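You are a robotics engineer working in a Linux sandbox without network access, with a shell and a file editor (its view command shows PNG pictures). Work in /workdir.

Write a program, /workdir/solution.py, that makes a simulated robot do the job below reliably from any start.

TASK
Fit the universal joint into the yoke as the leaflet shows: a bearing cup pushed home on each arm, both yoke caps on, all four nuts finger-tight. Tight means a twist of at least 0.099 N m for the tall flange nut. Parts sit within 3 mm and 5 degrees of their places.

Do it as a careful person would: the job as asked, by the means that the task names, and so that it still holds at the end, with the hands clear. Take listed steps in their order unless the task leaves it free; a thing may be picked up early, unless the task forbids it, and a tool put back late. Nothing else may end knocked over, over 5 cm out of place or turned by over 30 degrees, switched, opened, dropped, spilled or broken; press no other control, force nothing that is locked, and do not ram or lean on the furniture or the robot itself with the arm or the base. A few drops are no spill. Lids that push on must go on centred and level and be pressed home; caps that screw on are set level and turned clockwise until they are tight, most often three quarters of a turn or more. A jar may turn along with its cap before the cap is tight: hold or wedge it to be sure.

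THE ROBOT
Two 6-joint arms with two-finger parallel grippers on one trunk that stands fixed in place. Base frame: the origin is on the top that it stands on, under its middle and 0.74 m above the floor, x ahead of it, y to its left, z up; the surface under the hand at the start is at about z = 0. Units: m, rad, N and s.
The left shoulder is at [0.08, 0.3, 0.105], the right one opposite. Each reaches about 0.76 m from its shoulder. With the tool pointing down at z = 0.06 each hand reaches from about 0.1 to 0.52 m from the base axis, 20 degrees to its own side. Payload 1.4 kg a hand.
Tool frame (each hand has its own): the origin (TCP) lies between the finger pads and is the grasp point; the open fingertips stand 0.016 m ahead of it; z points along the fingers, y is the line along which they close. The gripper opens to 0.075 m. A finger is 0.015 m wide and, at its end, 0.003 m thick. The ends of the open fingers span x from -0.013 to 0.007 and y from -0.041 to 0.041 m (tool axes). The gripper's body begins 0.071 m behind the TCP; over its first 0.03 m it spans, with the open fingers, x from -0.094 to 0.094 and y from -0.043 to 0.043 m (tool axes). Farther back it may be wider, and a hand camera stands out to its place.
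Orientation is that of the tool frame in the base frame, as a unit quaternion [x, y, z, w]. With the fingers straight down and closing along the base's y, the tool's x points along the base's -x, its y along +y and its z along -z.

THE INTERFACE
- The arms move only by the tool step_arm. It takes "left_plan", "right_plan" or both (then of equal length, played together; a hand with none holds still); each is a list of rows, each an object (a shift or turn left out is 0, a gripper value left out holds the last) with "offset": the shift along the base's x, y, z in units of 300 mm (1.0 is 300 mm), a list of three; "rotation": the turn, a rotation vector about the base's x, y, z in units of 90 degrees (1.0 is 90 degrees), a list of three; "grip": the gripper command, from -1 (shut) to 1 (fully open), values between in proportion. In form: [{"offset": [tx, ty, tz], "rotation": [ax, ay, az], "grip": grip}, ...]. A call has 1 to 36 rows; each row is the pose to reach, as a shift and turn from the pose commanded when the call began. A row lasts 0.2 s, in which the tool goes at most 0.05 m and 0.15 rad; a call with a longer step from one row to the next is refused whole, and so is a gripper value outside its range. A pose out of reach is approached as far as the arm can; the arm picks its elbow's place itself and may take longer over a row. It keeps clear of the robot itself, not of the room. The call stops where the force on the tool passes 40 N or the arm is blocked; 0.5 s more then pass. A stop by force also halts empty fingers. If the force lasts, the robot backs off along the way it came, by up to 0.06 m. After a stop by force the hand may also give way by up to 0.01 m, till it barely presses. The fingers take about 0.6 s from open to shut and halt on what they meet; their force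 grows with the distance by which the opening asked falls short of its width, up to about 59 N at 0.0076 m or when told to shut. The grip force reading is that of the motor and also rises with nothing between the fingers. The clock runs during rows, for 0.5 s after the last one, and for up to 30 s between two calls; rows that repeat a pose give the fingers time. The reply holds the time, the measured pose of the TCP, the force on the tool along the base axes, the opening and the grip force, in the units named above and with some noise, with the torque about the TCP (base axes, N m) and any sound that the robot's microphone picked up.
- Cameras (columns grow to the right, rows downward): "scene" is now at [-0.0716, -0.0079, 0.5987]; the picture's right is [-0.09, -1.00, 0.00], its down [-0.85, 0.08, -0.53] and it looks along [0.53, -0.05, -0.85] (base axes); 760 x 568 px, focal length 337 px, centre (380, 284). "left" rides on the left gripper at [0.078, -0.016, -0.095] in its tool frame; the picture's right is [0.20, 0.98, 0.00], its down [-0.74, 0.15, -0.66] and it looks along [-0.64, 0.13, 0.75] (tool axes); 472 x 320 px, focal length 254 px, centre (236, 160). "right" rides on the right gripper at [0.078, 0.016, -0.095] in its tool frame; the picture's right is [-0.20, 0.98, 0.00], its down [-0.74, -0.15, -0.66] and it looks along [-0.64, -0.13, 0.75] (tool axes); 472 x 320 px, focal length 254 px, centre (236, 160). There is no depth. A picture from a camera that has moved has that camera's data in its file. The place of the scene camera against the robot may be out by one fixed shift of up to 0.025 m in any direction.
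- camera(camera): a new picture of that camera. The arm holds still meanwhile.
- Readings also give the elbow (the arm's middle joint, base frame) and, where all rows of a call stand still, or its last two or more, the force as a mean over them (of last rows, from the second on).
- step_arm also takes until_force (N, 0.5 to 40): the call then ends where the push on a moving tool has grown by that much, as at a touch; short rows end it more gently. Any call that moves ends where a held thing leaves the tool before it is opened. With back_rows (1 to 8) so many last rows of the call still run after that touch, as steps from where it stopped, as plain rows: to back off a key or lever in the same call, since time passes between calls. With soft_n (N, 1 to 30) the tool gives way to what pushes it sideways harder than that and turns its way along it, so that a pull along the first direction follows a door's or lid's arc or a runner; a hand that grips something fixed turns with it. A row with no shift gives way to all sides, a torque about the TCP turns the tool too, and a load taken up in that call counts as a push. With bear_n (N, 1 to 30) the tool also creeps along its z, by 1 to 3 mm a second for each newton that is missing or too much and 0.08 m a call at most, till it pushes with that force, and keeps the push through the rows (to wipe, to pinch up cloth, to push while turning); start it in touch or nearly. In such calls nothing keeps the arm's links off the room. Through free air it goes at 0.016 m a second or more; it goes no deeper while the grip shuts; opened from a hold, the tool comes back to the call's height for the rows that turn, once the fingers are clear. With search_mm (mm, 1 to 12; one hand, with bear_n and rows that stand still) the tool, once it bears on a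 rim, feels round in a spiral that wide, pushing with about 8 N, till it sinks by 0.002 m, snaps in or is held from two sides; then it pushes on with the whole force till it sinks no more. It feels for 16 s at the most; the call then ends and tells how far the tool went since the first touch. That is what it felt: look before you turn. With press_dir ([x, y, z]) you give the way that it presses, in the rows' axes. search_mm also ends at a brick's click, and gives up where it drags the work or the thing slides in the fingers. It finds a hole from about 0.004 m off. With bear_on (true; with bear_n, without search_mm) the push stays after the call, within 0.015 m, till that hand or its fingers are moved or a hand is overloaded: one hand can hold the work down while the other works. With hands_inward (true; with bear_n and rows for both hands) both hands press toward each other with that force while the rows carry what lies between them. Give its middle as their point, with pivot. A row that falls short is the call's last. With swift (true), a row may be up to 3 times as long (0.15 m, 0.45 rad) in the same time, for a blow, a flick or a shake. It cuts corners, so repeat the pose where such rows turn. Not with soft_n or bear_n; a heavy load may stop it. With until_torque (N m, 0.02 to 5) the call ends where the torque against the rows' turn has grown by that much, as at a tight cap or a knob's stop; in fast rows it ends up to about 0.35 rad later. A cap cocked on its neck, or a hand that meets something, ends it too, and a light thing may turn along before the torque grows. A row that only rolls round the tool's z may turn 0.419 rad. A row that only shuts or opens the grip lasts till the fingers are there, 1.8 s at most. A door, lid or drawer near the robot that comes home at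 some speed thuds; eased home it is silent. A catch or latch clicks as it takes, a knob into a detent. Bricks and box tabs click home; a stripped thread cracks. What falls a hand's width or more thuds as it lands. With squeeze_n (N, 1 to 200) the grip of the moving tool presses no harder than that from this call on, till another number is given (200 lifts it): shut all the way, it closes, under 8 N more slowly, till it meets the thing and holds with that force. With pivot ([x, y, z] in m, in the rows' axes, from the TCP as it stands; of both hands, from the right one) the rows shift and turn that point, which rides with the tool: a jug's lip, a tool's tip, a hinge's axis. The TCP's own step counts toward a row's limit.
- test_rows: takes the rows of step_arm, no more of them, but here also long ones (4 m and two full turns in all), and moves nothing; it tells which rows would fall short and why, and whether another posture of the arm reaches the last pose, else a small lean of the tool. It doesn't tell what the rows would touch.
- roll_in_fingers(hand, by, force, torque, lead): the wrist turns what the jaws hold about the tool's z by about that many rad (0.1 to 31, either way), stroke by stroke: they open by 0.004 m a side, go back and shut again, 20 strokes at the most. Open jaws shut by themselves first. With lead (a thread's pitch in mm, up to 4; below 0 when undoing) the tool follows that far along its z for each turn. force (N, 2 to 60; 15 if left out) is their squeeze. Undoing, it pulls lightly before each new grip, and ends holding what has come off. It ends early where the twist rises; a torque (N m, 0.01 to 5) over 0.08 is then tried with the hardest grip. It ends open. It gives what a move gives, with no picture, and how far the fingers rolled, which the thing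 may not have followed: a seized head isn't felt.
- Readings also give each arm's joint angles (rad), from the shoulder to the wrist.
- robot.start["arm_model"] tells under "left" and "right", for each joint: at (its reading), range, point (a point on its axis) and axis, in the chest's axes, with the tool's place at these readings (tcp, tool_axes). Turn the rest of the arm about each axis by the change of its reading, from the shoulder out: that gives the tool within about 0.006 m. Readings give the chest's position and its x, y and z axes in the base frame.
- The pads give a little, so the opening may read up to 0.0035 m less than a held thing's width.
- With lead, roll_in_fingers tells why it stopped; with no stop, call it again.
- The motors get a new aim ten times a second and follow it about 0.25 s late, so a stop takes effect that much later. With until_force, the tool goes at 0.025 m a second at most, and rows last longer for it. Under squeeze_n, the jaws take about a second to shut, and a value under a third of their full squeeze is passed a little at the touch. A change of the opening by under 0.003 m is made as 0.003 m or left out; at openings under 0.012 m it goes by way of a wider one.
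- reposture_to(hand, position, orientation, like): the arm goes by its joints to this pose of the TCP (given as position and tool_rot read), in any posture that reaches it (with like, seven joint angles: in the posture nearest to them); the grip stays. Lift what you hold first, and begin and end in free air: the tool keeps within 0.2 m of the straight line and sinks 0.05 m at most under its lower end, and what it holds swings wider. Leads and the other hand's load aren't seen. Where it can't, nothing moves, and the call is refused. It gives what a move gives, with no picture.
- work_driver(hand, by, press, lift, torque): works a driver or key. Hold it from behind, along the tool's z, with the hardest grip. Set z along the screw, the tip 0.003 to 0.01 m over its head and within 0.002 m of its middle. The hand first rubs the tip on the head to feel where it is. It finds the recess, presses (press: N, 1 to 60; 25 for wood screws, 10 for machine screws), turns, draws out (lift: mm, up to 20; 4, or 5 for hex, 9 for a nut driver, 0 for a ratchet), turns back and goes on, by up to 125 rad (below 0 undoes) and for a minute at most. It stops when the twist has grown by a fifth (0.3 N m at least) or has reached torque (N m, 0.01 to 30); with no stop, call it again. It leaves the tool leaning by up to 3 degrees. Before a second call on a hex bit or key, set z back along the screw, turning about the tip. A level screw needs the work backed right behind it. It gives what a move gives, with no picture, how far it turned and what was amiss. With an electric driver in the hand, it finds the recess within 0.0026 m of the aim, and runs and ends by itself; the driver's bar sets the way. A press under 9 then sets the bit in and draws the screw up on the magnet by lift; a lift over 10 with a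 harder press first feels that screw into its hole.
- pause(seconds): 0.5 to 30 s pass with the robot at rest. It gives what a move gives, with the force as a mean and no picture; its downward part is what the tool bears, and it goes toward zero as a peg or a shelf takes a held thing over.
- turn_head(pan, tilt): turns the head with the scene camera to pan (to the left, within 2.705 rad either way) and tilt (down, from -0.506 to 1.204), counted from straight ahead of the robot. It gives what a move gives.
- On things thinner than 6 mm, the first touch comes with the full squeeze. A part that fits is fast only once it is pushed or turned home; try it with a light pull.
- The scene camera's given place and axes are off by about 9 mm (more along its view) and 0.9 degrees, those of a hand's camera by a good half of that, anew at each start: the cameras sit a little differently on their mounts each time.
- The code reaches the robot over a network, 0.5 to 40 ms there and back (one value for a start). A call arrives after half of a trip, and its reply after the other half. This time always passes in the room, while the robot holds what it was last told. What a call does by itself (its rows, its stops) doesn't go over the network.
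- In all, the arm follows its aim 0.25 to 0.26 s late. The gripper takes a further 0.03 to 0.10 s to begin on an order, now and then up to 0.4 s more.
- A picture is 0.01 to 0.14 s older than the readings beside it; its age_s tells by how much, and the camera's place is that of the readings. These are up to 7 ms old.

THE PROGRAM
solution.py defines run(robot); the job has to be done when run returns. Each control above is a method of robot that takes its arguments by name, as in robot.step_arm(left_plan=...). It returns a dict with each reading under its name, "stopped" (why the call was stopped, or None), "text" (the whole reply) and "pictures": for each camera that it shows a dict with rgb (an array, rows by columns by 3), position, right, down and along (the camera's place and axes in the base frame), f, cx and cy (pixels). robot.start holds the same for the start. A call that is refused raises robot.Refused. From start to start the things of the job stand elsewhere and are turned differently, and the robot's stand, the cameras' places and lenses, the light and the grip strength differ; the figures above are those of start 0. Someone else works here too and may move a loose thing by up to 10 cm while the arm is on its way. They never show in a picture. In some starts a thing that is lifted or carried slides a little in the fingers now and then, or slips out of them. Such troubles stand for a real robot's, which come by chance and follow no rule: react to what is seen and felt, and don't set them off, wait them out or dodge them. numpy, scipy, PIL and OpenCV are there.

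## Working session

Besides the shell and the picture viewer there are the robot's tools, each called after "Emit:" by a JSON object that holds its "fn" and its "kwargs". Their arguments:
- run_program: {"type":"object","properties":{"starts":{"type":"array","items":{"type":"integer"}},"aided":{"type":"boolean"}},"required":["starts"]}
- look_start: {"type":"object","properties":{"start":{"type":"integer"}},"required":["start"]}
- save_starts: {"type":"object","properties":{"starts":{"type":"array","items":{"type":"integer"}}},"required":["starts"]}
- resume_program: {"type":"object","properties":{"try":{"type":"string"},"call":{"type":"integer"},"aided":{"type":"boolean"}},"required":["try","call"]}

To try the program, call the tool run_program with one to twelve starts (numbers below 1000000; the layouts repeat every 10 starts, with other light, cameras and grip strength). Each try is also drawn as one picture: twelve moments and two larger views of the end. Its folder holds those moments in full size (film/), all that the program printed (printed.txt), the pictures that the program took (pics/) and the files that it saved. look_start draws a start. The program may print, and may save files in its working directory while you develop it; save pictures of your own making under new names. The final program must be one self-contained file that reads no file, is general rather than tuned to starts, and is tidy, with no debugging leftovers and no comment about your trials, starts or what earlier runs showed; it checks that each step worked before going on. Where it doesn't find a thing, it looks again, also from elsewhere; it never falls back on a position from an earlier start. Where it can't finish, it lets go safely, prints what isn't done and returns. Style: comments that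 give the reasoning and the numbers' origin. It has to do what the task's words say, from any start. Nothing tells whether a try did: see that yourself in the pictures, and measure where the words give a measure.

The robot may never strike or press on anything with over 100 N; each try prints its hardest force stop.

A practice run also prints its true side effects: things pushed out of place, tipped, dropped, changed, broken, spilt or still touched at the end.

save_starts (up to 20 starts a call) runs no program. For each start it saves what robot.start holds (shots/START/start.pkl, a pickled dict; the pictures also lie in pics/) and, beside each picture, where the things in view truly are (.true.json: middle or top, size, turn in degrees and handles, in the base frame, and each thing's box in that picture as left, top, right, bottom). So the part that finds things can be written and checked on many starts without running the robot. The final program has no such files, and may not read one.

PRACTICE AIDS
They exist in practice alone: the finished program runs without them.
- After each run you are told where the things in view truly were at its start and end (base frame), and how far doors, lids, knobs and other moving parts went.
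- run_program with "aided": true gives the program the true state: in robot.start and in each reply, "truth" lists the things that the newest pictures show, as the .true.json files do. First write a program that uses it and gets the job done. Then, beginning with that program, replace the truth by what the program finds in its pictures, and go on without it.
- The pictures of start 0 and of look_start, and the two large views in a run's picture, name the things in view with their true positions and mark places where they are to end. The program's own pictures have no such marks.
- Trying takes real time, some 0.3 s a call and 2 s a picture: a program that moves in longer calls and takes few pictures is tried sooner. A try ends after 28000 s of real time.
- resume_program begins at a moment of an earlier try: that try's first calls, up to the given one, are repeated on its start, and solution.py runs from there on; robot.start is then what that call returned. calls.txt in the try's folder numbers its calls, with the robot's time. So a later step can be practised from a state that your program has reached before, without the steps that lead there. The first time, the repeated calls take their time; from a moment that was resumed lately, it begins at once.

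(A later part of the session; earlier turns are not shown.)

View /workdir/v/a.png

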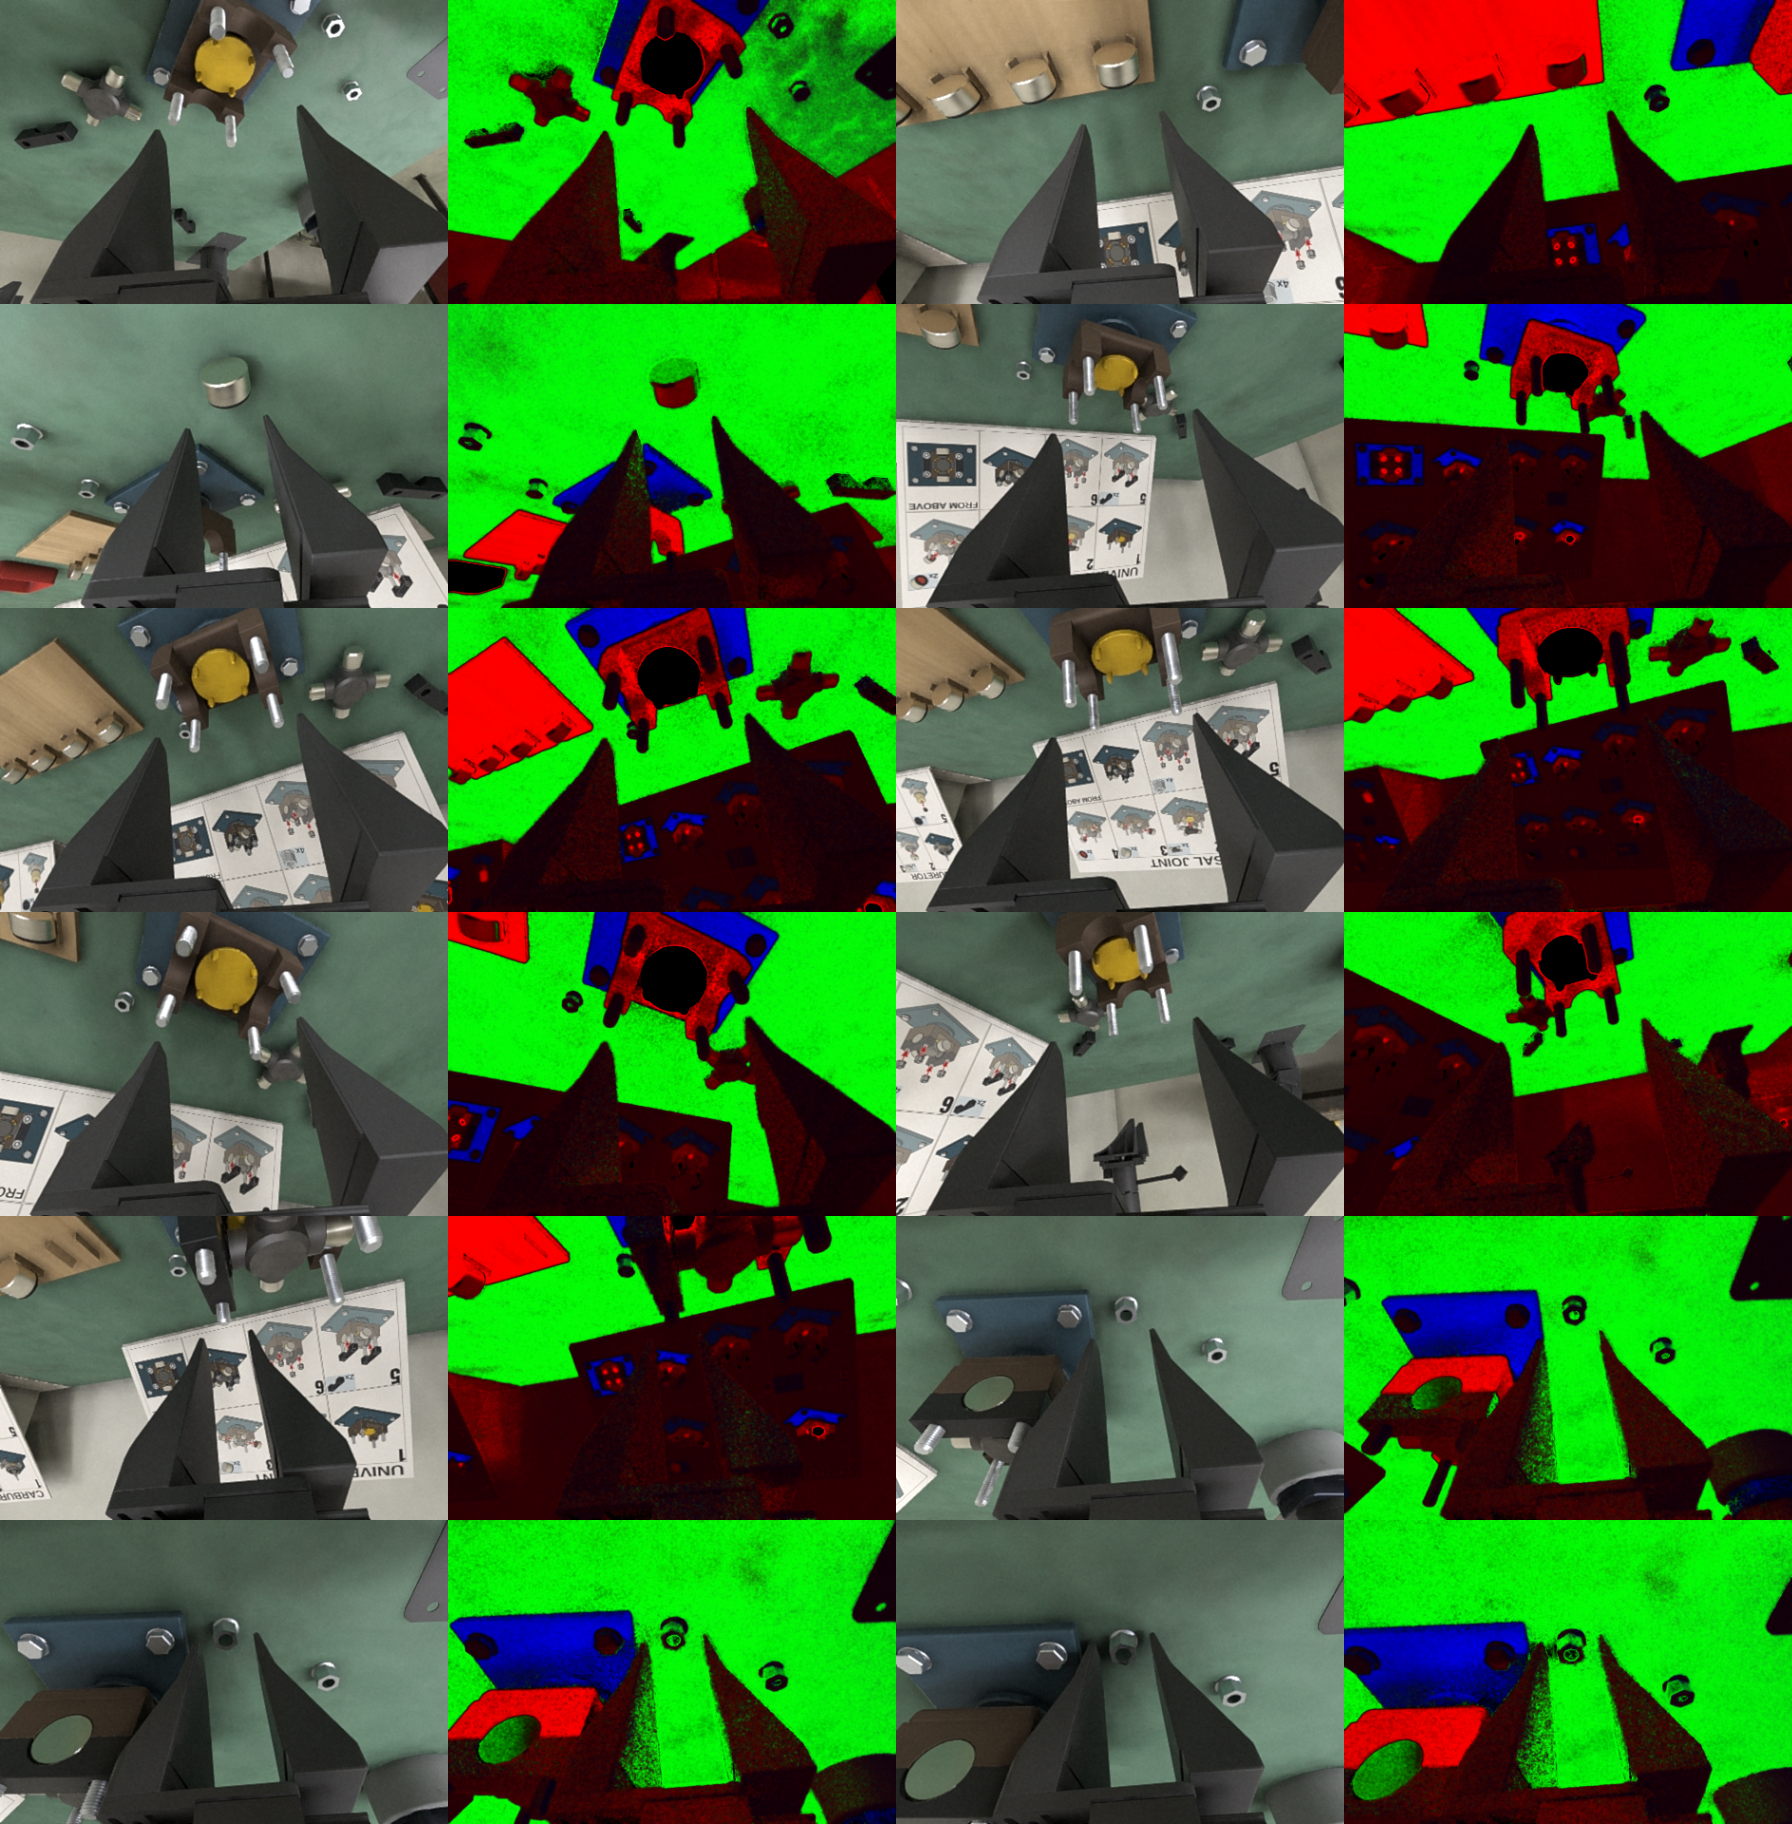

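```bash
cd /workdir && for r in 015 016 024 025 027 028; do echo "=== $r"; awk '/^def run\(robot\)/{p=1} p' runs/${r}_start9/solution.py | head -60; done
```

```text
=== 015
def run(robot):
    s = setup(robot, [0.274, -0.145]); h = s.h; link = s.link
    seat_spider(s)
    keep('spider', s, robot)
    A = corner_grasp(0, 40, (-CUP_HALF + 1, 0, -4))
    G = grab(s, CUP, take(s, CUP), A, 0.042)
    seat = cup_seat(s, 0)
    out = lambda d, up=0.4: seat @ pose([-d * MM, 0, up * MM]) @ inverse(G)
    go(s, out(35), load=(CUP, G))
    G = both(s, CUP, G, tag=f'front')
    for d in (24, 20, 20):
        h.glide(out(d), rest=2, pace=0.01)
        G = both(s, CUP, G, tag=f'd{d}')
        print('   miss', g6(np.eye(4), inverse(seat) @ h.place @ G), near(s, 'cup', seat[:3, 3]))
    s.G, s.seat = G, seat
    keep('front', s, robot)
    for d in (13, 10, 7, 4):
        h.glide(out(d), rest=2, pace=0.003, pressing=d < 13); state(h)
        G2 = both(s, CUP, G, tag=f'd{d}')
        print('   miss', g6(np.eye(4), inverse(seat) @ h.place @ G2), near(s, 'cup', seat[:3, 3]), near(s, 'spider', seat[:3, 3]))
    s.G = G2
    keep('on', s, robot)
    h.glide(out(8), pressing=True)
    h.open_to(0.033)
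    h.glide(seat @ pose([-0.02, 0, 0.01]) @ inverse(seat) @ h.place)
    both(s); print(near(s, 'cup', seat[:3, 3]), near(s, 'spider', seat[:3, 3]))
    keep('free', s, robot)
    Bs = [push_pose(25, 90), push_pose(25, -90)]
    B = Bs[best(s, [seat @ B for B in Bs], 0)]
    s.fixed.append((CUP, inverse(s.Y) @ seat @ pose([-0.01, 0, 0])))
    go(s, seat @ pose([-0.025, 0, 0]) @ B, 0)
    s.fixed.pop()
    both(s)
    for d in (16, 10, 5, 0, -4, -8, -12, -16, -20):
        h.glide(seat @ pose([-d * MM, 0, 0]) @ B, pace=0.004, pressing=d < 16); state(h)
        both(s, tag=f'p{d}'); print('   at', fmt((inverse(seat) @ h.place @ inverse(B))[:3, 3] * 1e3), near(s, 'cup', seat[:3, 3]), near(s, 'spider', seat[:3, 3]))
    h.glide(seat @ pose([-0.025, 0, 0]) @ B, pressing=True)
    both(s); print(near(s, 'cup', seat[:3, 3]), near(s, 'spider', seat[:3, 3]))
    keep('pushed', s, robot)
=== 016
def run(robot):
    s = restore('/workdir/runs/015_start9/ck_pushed.pkl', robot); h = s.h; link = s.link
    s.shift = pose([s.Y[0, 3] - 0.275, s.Y[1, 3] + 0.145, 0])
    seat = cup_seat(s, 0); B = push_pose(25, 90)
    both(s)
    h.glide(seat @ pose([-0.004, 0, 0.002]) @ B, pace=0.005)
    for f in (10, 16, 24):
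        h.still(6, bear_n=f, press_dir=list(seat[:3, 0])); state(h)
        both(s, tag=f'f{f}'); print('   at', fmt((inverse(seat) @ h.place @ inverse(B))[:3, 3] * 1e3), near(s, 'cup', seat[:3, 3]), near(s, 'spider', seat[:3, 3]))
    for _ in range(3):
        h.glide(seat @ pose([-0.025, 0, 0]) @ B); state(h)
    s.fixed.append((CUP, inverse(s.Y) @ seat))
    both(s); print(near(s, 'cup', seat[:3, 3]), near(s, 'spider', seat[:3, 3]))
    A = corner_grasp(0, 25, (-CUP_HALF + 2, 0, -4))
    G = grab(s, CUP, take(s, CUP), A, 0.042, force=50)
    seat = cup_seat(s, 3)
    out = lambda d, up=0.2: seat @ pose([-d * MM, 0, up * MM]) @ inverse(G)
    go(s, out(35), load=(CUP, G))
    G = both(s, CUP, G, tag=f'front')
    for d in (24, 19, 19):
        h.glide(out(d), rest=2, pace=0.01)
        G = both(s, CUP, G, tag=f'd{d}')
        print('   miss', g6(np.eye(4), inverse(seat) @ h.place @ G), near(s, 'cup', seat[:3, 3]))
    s.G, s.seat = G, seat
    keep('front', s, robot)
    for d in (11, 6, 2, -1, -4, -8, -14, -4, 2, 6, 12):
        h.glide(out(d), rest=2, pace=0.003, pressing=d != 11); state(h)
        G2 = both(s, CUP, G, tag=f'd{d}')
        print('   miss', d, g6(np.eye(4), inverse(seat) @ h.place @ G2), near(s, 'cup', seat[:3, 3]), near(s, 'spider', seat[:3, 3]))
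    keep('on', s, robot)
=== 024
def run(robot):
    s = restore('/workdir/runs/015_start9/ck_pushed.pkl', robot); h = s.h; link = s.link
    print([(a is CUP, p6(b)) for a, b in s.fixed], p6(h.place), h.width)
    h.glide(pose(0.04 * EZ) @ h.place)
    if len(s.fixed) < 2: s.fixed.append((CUP, inverse(s.Y) @ cup_seat(s, 0)))
    P = take(s, CAP, 0)
    As = [spin(k * math.pi * EZ) @ corner_grasp(0, p, (5, 0, 0.5)) for k in range(2) for p in (20, 25, 30, 35)]
    A = As[best(s, [[P @ A, pose(0.04 * EZ) @ P @ A] for A in As], 0.035)]
    G = grab(s, CAP, P, A, 0.035, 35, yaws=(-4, 0, 4))
    seats = [s.Y @ pose([0.033, 0, 0.0755], turn((k + 0.5) * math.pi * EZ)) for k in range(2)]
    seat = seats[best(s, [[T @ inverse(G), pose(0.04 * EZ) @ T @ inverse(G)] for T in seats], 0.02)]
    go(s, pose(0.05 * EZ) @ seat @ inverse(G), load=(CAP, G))
    G = both(s, CAP, G, tag='over')
    s.seat, s.G = seat, G
    for z in (38, 34, 34, 34):
        h.glide(pose(z * MM * EZ) @ seat @ inverse(G), rest=2, pace=0.01)
        G = both(s, CAP, G, tag=f'z{z}'); print('  miss', g6(seat, h.place @ G), near(s, 'cap', seat[:3, 3]))
    s.G = G; keep('capover', s, robot)
    for z in (27, 18, 8, 0):
        h.glide(pose(z * MM * EZ) @ seat @ inverse(G), rest=2, pace=0.005, pressing=True); state(h)
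        G2 = both(s, CAP, G, tag=f'z{z}'); print('  miss', g6(seat, h.place @ G2), near(s, 'cap', seat[:3, 3]))
    h.open_to(0.024)
    h.glide(pose(0.035 * EZ) @ h.place)
    s.fixed.append((CAP, inverse(s.Y) @ seat))
    both(s, tag='done'); print(near(s, 'cap', seat[:3, 3]))
    keep('cap', s, robot)
=== 025
def run(robot):
    s = restore('/workdir/runs/024_start9/ck_cap.pkl', robot); h = s.h; link = s.link
    P = take(s, NUT, 0) @ spin(30 * DEG * EZ)
    As = [spin(k * math.pi / 3 * EZ) @ pose([0, 0, 0.0135], hanging(0)) for k in range(6)]
    A = As[best(s, [[P @ A, pose(0.04 * EZ) @ P @ A] for A in As], 0.03)]
    G = grab(s, NUT, P, A, 0.03, 25, yaws=(-4, 0, 4))
    top = s.Y @ pose([0.033, -0.023, 0.097 + 0.0065])
    b = bearing(h, top[:3, 3])
    seats = [pose(top[:3, 3], turn((b + k * math.pi / 6) * EZ)) for k in range(12)]
    seat = seats[best(s, [[T @ inverse(G), pose(0.02 * EZ) @ T @ inverse(G)] for T in seats], 0.02)]
    go(s, pose(0.02 * EZ) @ seat @ inverse(G), load=(NUT, G))
    G = both(s, NUT, G, tag='over')
    for z in (6, 3, 3, 3):
        h.glide(pose(z * MM * EZ) @ seat @ inverse(G), rest=2, pace=0.01)
        G = both(s, NUT, G, tag=f'z{z}'); print('  miss', g6(seat, h.place @ G), near(s, 'nut', seat[:3, 3]))
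    s.seat, s.G = seat, G; keep('nutover', s, robot)
    for z in (0, -2, -4):
        h.glide(pose(z * MM * EZ) @ seat @ inverse(G), rest=2, pace=0.005, pressing=True); state(h)
        G2 = both(s, NUT, G, tag=f'z{z}'); print('  miss', g6(seat, h.place @ G2), near(s, 'nut', seat[:3, 3]))
    keep('nuton', s, robot)
    for k in range(4):
        r = link.do('roll_in_fingers', hand='right', by=6.28 if k == 0 else 25, force=20, torque=0.2, lead=1.25); state(h)
        both(s, tag='rolled'); print(near(s, 'nut', seat[:3, 3]), p6(h.place))
=== 027
def run(robot):
    s = restore('/workdir/runs/025_start9/ck_nuton.pkl', robot); h = s.h; link = s.link
    seat, G = s.seat, s.G
    for z in (-6, -8):
        h.glide(pose(z * MM * EZ) @ seat @ inverse(G), rest=2, pace=0.005, pressing=True); state(h)
        G2 = both(s, NUT, G, tag=f'z{z}'); print('  miss', g6(seat, h.place @ G2), near(s, 'nut', seat[:3, 3]))
    nz = (h.place @ G2)[2, 3]
    def at(angle, z): return pose([seat[0, 3], seat[1, 3], z], turn(angle * DEG * EZ) @ seat[:3, :3]) @ inverse(G)
    print(fmt(h.margin(h.chain.solve([at(a, nz) for a in range(-180, 181, 30)])), 2))
    def arc(a, b, z, z2=None, **k):
        n = int(abs(a - b) / 7.5 + 0.99)
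        return h.run(list(h.chain.solve([at(x, y) for x, y in zip(np.linspace(a, b, n + 1)[1:], np.linspace(z, z if z2 is None else z2, n + 1)[1:])], h.joints)), pressing=True, **k)
    h.open_to(0.021)
    for k in range(22):
        both(s, tag='open'); print('  miss', g6(at(0, nz), h.place))
        h.glide(at(0, nz))
        h.open_to(0, squeeze_n=20); state(h, 'shut')
        e = arc(0, -120, nz - 0.0003, nz - 0.0008, until_torque=0.15); state(h, 'turned')
        G2 = both(s, NUT, G, tag=f'turned'); print('  miss', g6(at(-120, nz), h.place), near(s, 'nut', seat[:3, 3]), (h.place @ G2)[2, 3])
        if e: break
        nz = 0.5 * (nz - 0.0004) + 0.5 * (h.place @ G2)[2, 3]
        h.open_to(0.021); arc(-120, 0, nz)
    keep('tight', s, robot)
=== 028
def run(robot):
    s = restore('/workdir/runs/027_start9/ck_tight.pkl', robot); h = s.h; link = s.link
    h.open_to(0, squeeze_n=55); state(h)
    base = h.joints; T0 = h.place
    for m in (0.1, 0.2, 0.3, 0.45, 0.6, 0.8, 1.1, 1.5):
        pts, axes, tool = h.chain.hinges(h.joints)
        b = h.joints + axes @ (-m * EZ) / KJ
        h.run([(h.aimed(True) + b) / 2, b, b, b], pressing=True); state(h, f'm{m}')
        pic = h.look(); print(g6(T0, h.place), 'lag', fmt((h.aim - h.motors) / DEG), near(s, 'nut', s.seat[:3, 3]), link.now.get('right_mean force'))
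```

```bash
cd /workdir && tail -50 runs/015_start9/log.txt 2>/dev/null | cut -c1-190 || true; tail -45 runs/015_start9/printed.txt | cut -c1-190; cat runs/029_start9/calls.txt | head -20
```

```text
== checkpoint front at call 57
[58]  t=64.5 p=[290.2 -203.1 79.4] F=[-0.5, 0.1, 1.2] M=[0.02, -0.02, 0.02] w=26.0 g=29.7
[59] d13 yoke 0.80 n 199 [-0.6 1.0 0.1 -0.2 0.1 0.3] held 0.85 n 65 [-0.1 -0.0 0.1 0.3 -0.2 0.4]
   miss [-15.0 -0.5 0.5 -0.2 -0.1 -0.9] ('[49 1 67]', 2.0, 88) ('[0 2 66]', 0.0, 0)
[60]  t=65.9 p=[290.2 -200.4 78.4] F=[0.8, -1.2, -0.4] M=[0.01, 0.02, -0.02] w=26.0 g=30.3
[61] d10 yoke 0.79 n 195 [0.1 0.1 0.1 0.3 -0.0 -0.1] held 0.89 n 65 [-0.1 -0.0 0.1 0.0 0.1 0.0]
   miss [-11.2 -0.1 0.0 -0.3 0.4 0.3] ('[45 1 66]', 2.0, 88) ('[0 2 66]', 0.0, 0)
[62]  t=67.3 p=[290.4 -198.5 78.4] F=[-0.5, -1.8, 0.5] M=[0.05, 0.0, 0.0] w=26.0 g=29.9
[63] d7 yoke 0.76 n 193 [0.1 0.2 -0.2 0.1 0.1 -0.0] held 0.89 n 65 [-0.2 -0.0 0.2 -0.0 0.0 -0.0]
   miss [-9.4 -0.3 0.0 -0.2 0.4 0.0] ('[43 1 66]', 2.0, 88) ('[-1 2 66]', -1.0, 0)
[64]  t=68.8 p=[290.2 -196.9 78.8] F=[-0.8, -5.1, 3.8] M=[0.07, -0.17, 0.0] w=26.0 g=30.5
[65] d4 yoke 0.79 n 193 [0.1 0.3 -0.1 -0.2 0.1 -0.2] held 0.91 n 65 [-0.2 -0.0 0.2 -0.0 0.1 -0.0]
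   miss [-8.1 -0.3 -0.0 -0.1 0.7 -0.1] ('[42 1 66]', 2.0, 88) ('[-1 2 66]', -1.0, 0)
== checkpoint on at call 65
[69]  yoke 0.61 n 341 [-0.2 -1.6 0.2 0.1 -0.1 0.2] 
('[43 1 66]', 1.0, 93) ('[-1 2 66]', -1.0, 0)
== checkpoint free at call 69
best [1.19 -2.94]
[69] go margin 0.43 clear 14.8
[71]  yoke 0.74 n 589 [-0.3 -0.3 -0.4 -0.3 0.2 0.3] 
[72]  t=76.5 p=[289.0 -211.7 78.7] F=[1.4, -1.5, 0.3] M=[0.03, 0.02, 0.02] w=0.0 g=0.0
[73] p16 yoke 0.72 n 599 [-0.7 1.2 0.2 -0.1 -0.1 0.3] 
   at [-17.5 0.1 -0.9] ('[43 1 66]', 1.0, 93) ('[-1 2 66]', -1.0, 0)
[74]  t=77.7 p=[289.1 -205.9 78.8] F=[1.8, -0.8, -1.2] M=[0.02, 0.06, 0.05] w=0.0 g=0.1
[75] p10 yoke 0.72 n 598 [0.2 -0.4 0.4 0.0 -0.1 0.0] 
   at [-10.2 0.6 -1.0] ('[42 1 66]', 0.0, 90) ('[-1 2 66]', -1.0, 0)
[76]  t=79.0 p=[289.1 -201.0 78.4] F=[1.3, 0.3, -0.3] M=[0.05, 0.01, 0.02] w=0.0 g=0.1
[77] p5 yoke 0.72 n 591 [-0.2 0.1 -0.2 -0.0 -0.0 0.0] 
   at [-5.8 0.4 -0.9] ('[37 1 66]', 0.0, 90) ('[-1 2 66]', -1.0, 0)
[78]  t=80.2 p=[289.2 -196.2 78.1] F=[3.5, -1.3, 0.1] M=[0.04, 0.03, 0.04] w=0.0 g=0.0
[79] p0 yoke 0.73 n 579 [0.4 0.0 -0.1 0.0 -0.1 -0.1] 
   at [-0.9 0.6 -1.2] ('[32 1 66]', 0.0, 90) ('[-1 2 66]', -1.0, 0)
[80]  t=81.4 p=[288.6 -194.7 77.2] F=[-1.7, -3.4, 0.5] M=[0.06, 0.01, 0.02] w=0.0 g=0.1
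[81] p-4 yoke 0.71 n 570 [-0.2 0.4 0.3 0.1 0.1 0.0] 
   at [-0.1 0.9 -2.8] ('[32 1 66]', -1.0, 90) ('[-1 2 66]', -1.0, 0)
[82]  t=82.7 p=[288.6 -194.5 76.5] F=[-1.2, -5.5, 0.9] M=[0.03, -0.01, 0.05] w=0.0 g=0.1
[83] p-8 yoke 0.73 n 572 [-0.1 0.3 0.0 0.0 -0.0 0.1] 
   at [0.1 1.0 -3.5] ('[32 1 66]', -1.0, 90) ('[-1 2 66]', -1.0, 0)
[84]  t=83.9 p=[288.2 -194.2 75.4] F=[-2.0, -6.7, 1.1] M=[0.07, -0.06, 0.0] w=0.0 g=0.1
[85] p-12 yoke 0.79 n 566 [-0.2 0.1 0.1 0.2 0.0 -0.0] 
   at [0.2 1.3 -4.9] ('[32 1 66]', -1.0, 90) ('[-1 2 66]', -1.0, 0)
[86]  t=85.1 p=[288.0 -193.5 75.0] F=[-0.9, -9.0, 0.6] M=[0.02, -0.06, -0.02] w=0.0 g=0.1
[87] p-16 yoke 0.74 n 563 [-0.1 0.4 0.2 0.0 0.0 -0.0] 
   at [0.3 1.5 -5.8] ('[32 1 66]', -1.0, 90) ('[-1 2 66]', -1.0, 0)
[88]  t=86.4 p=[287.7 -193.1 73.4] F=[1.3, -9.7, 5.3] M=[0.06, -0.01, -0.05] w=0.0 g=0.1
[89] p-20 yoke 0.75 n 558 [-0.2 0.4 0.1 -0.0 -0.1 0.2] 
   at [0.5 1.9 -7.6] ('[32 1 66]', -1.0, 90) ('[-1 2 66]', -1.0, 0)
[91]  yoke 0.73 n 584 [0.6 -2.2 -0.6 0.1 0.2 -0.3] 
('[32 1 66]', 0.0, 90) ('[-1 1 66]', -1.0, 0)
== checkpoint pushed at call 91
1 3.3 s step_arm
2 3.3 s camera
3 6.2 s step_arm
4 6.2 s camera
5 8.3 s step_arm
6 8.3 s camera
7 11.0 s step_arm
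8 11.0 s camera
9 13.7 s step_arm
10 13.8 s camera
11 17.2 s step_arm
12 17.3 s camera
13 24.2 s step_arm
14 24.2 s camera
15 25.8 s step_arm
16 25.9 s camera
17 27.3 s step_arm
18 27.3 s camera
19 28.6 s step_arm
20 28.6 s camera
```

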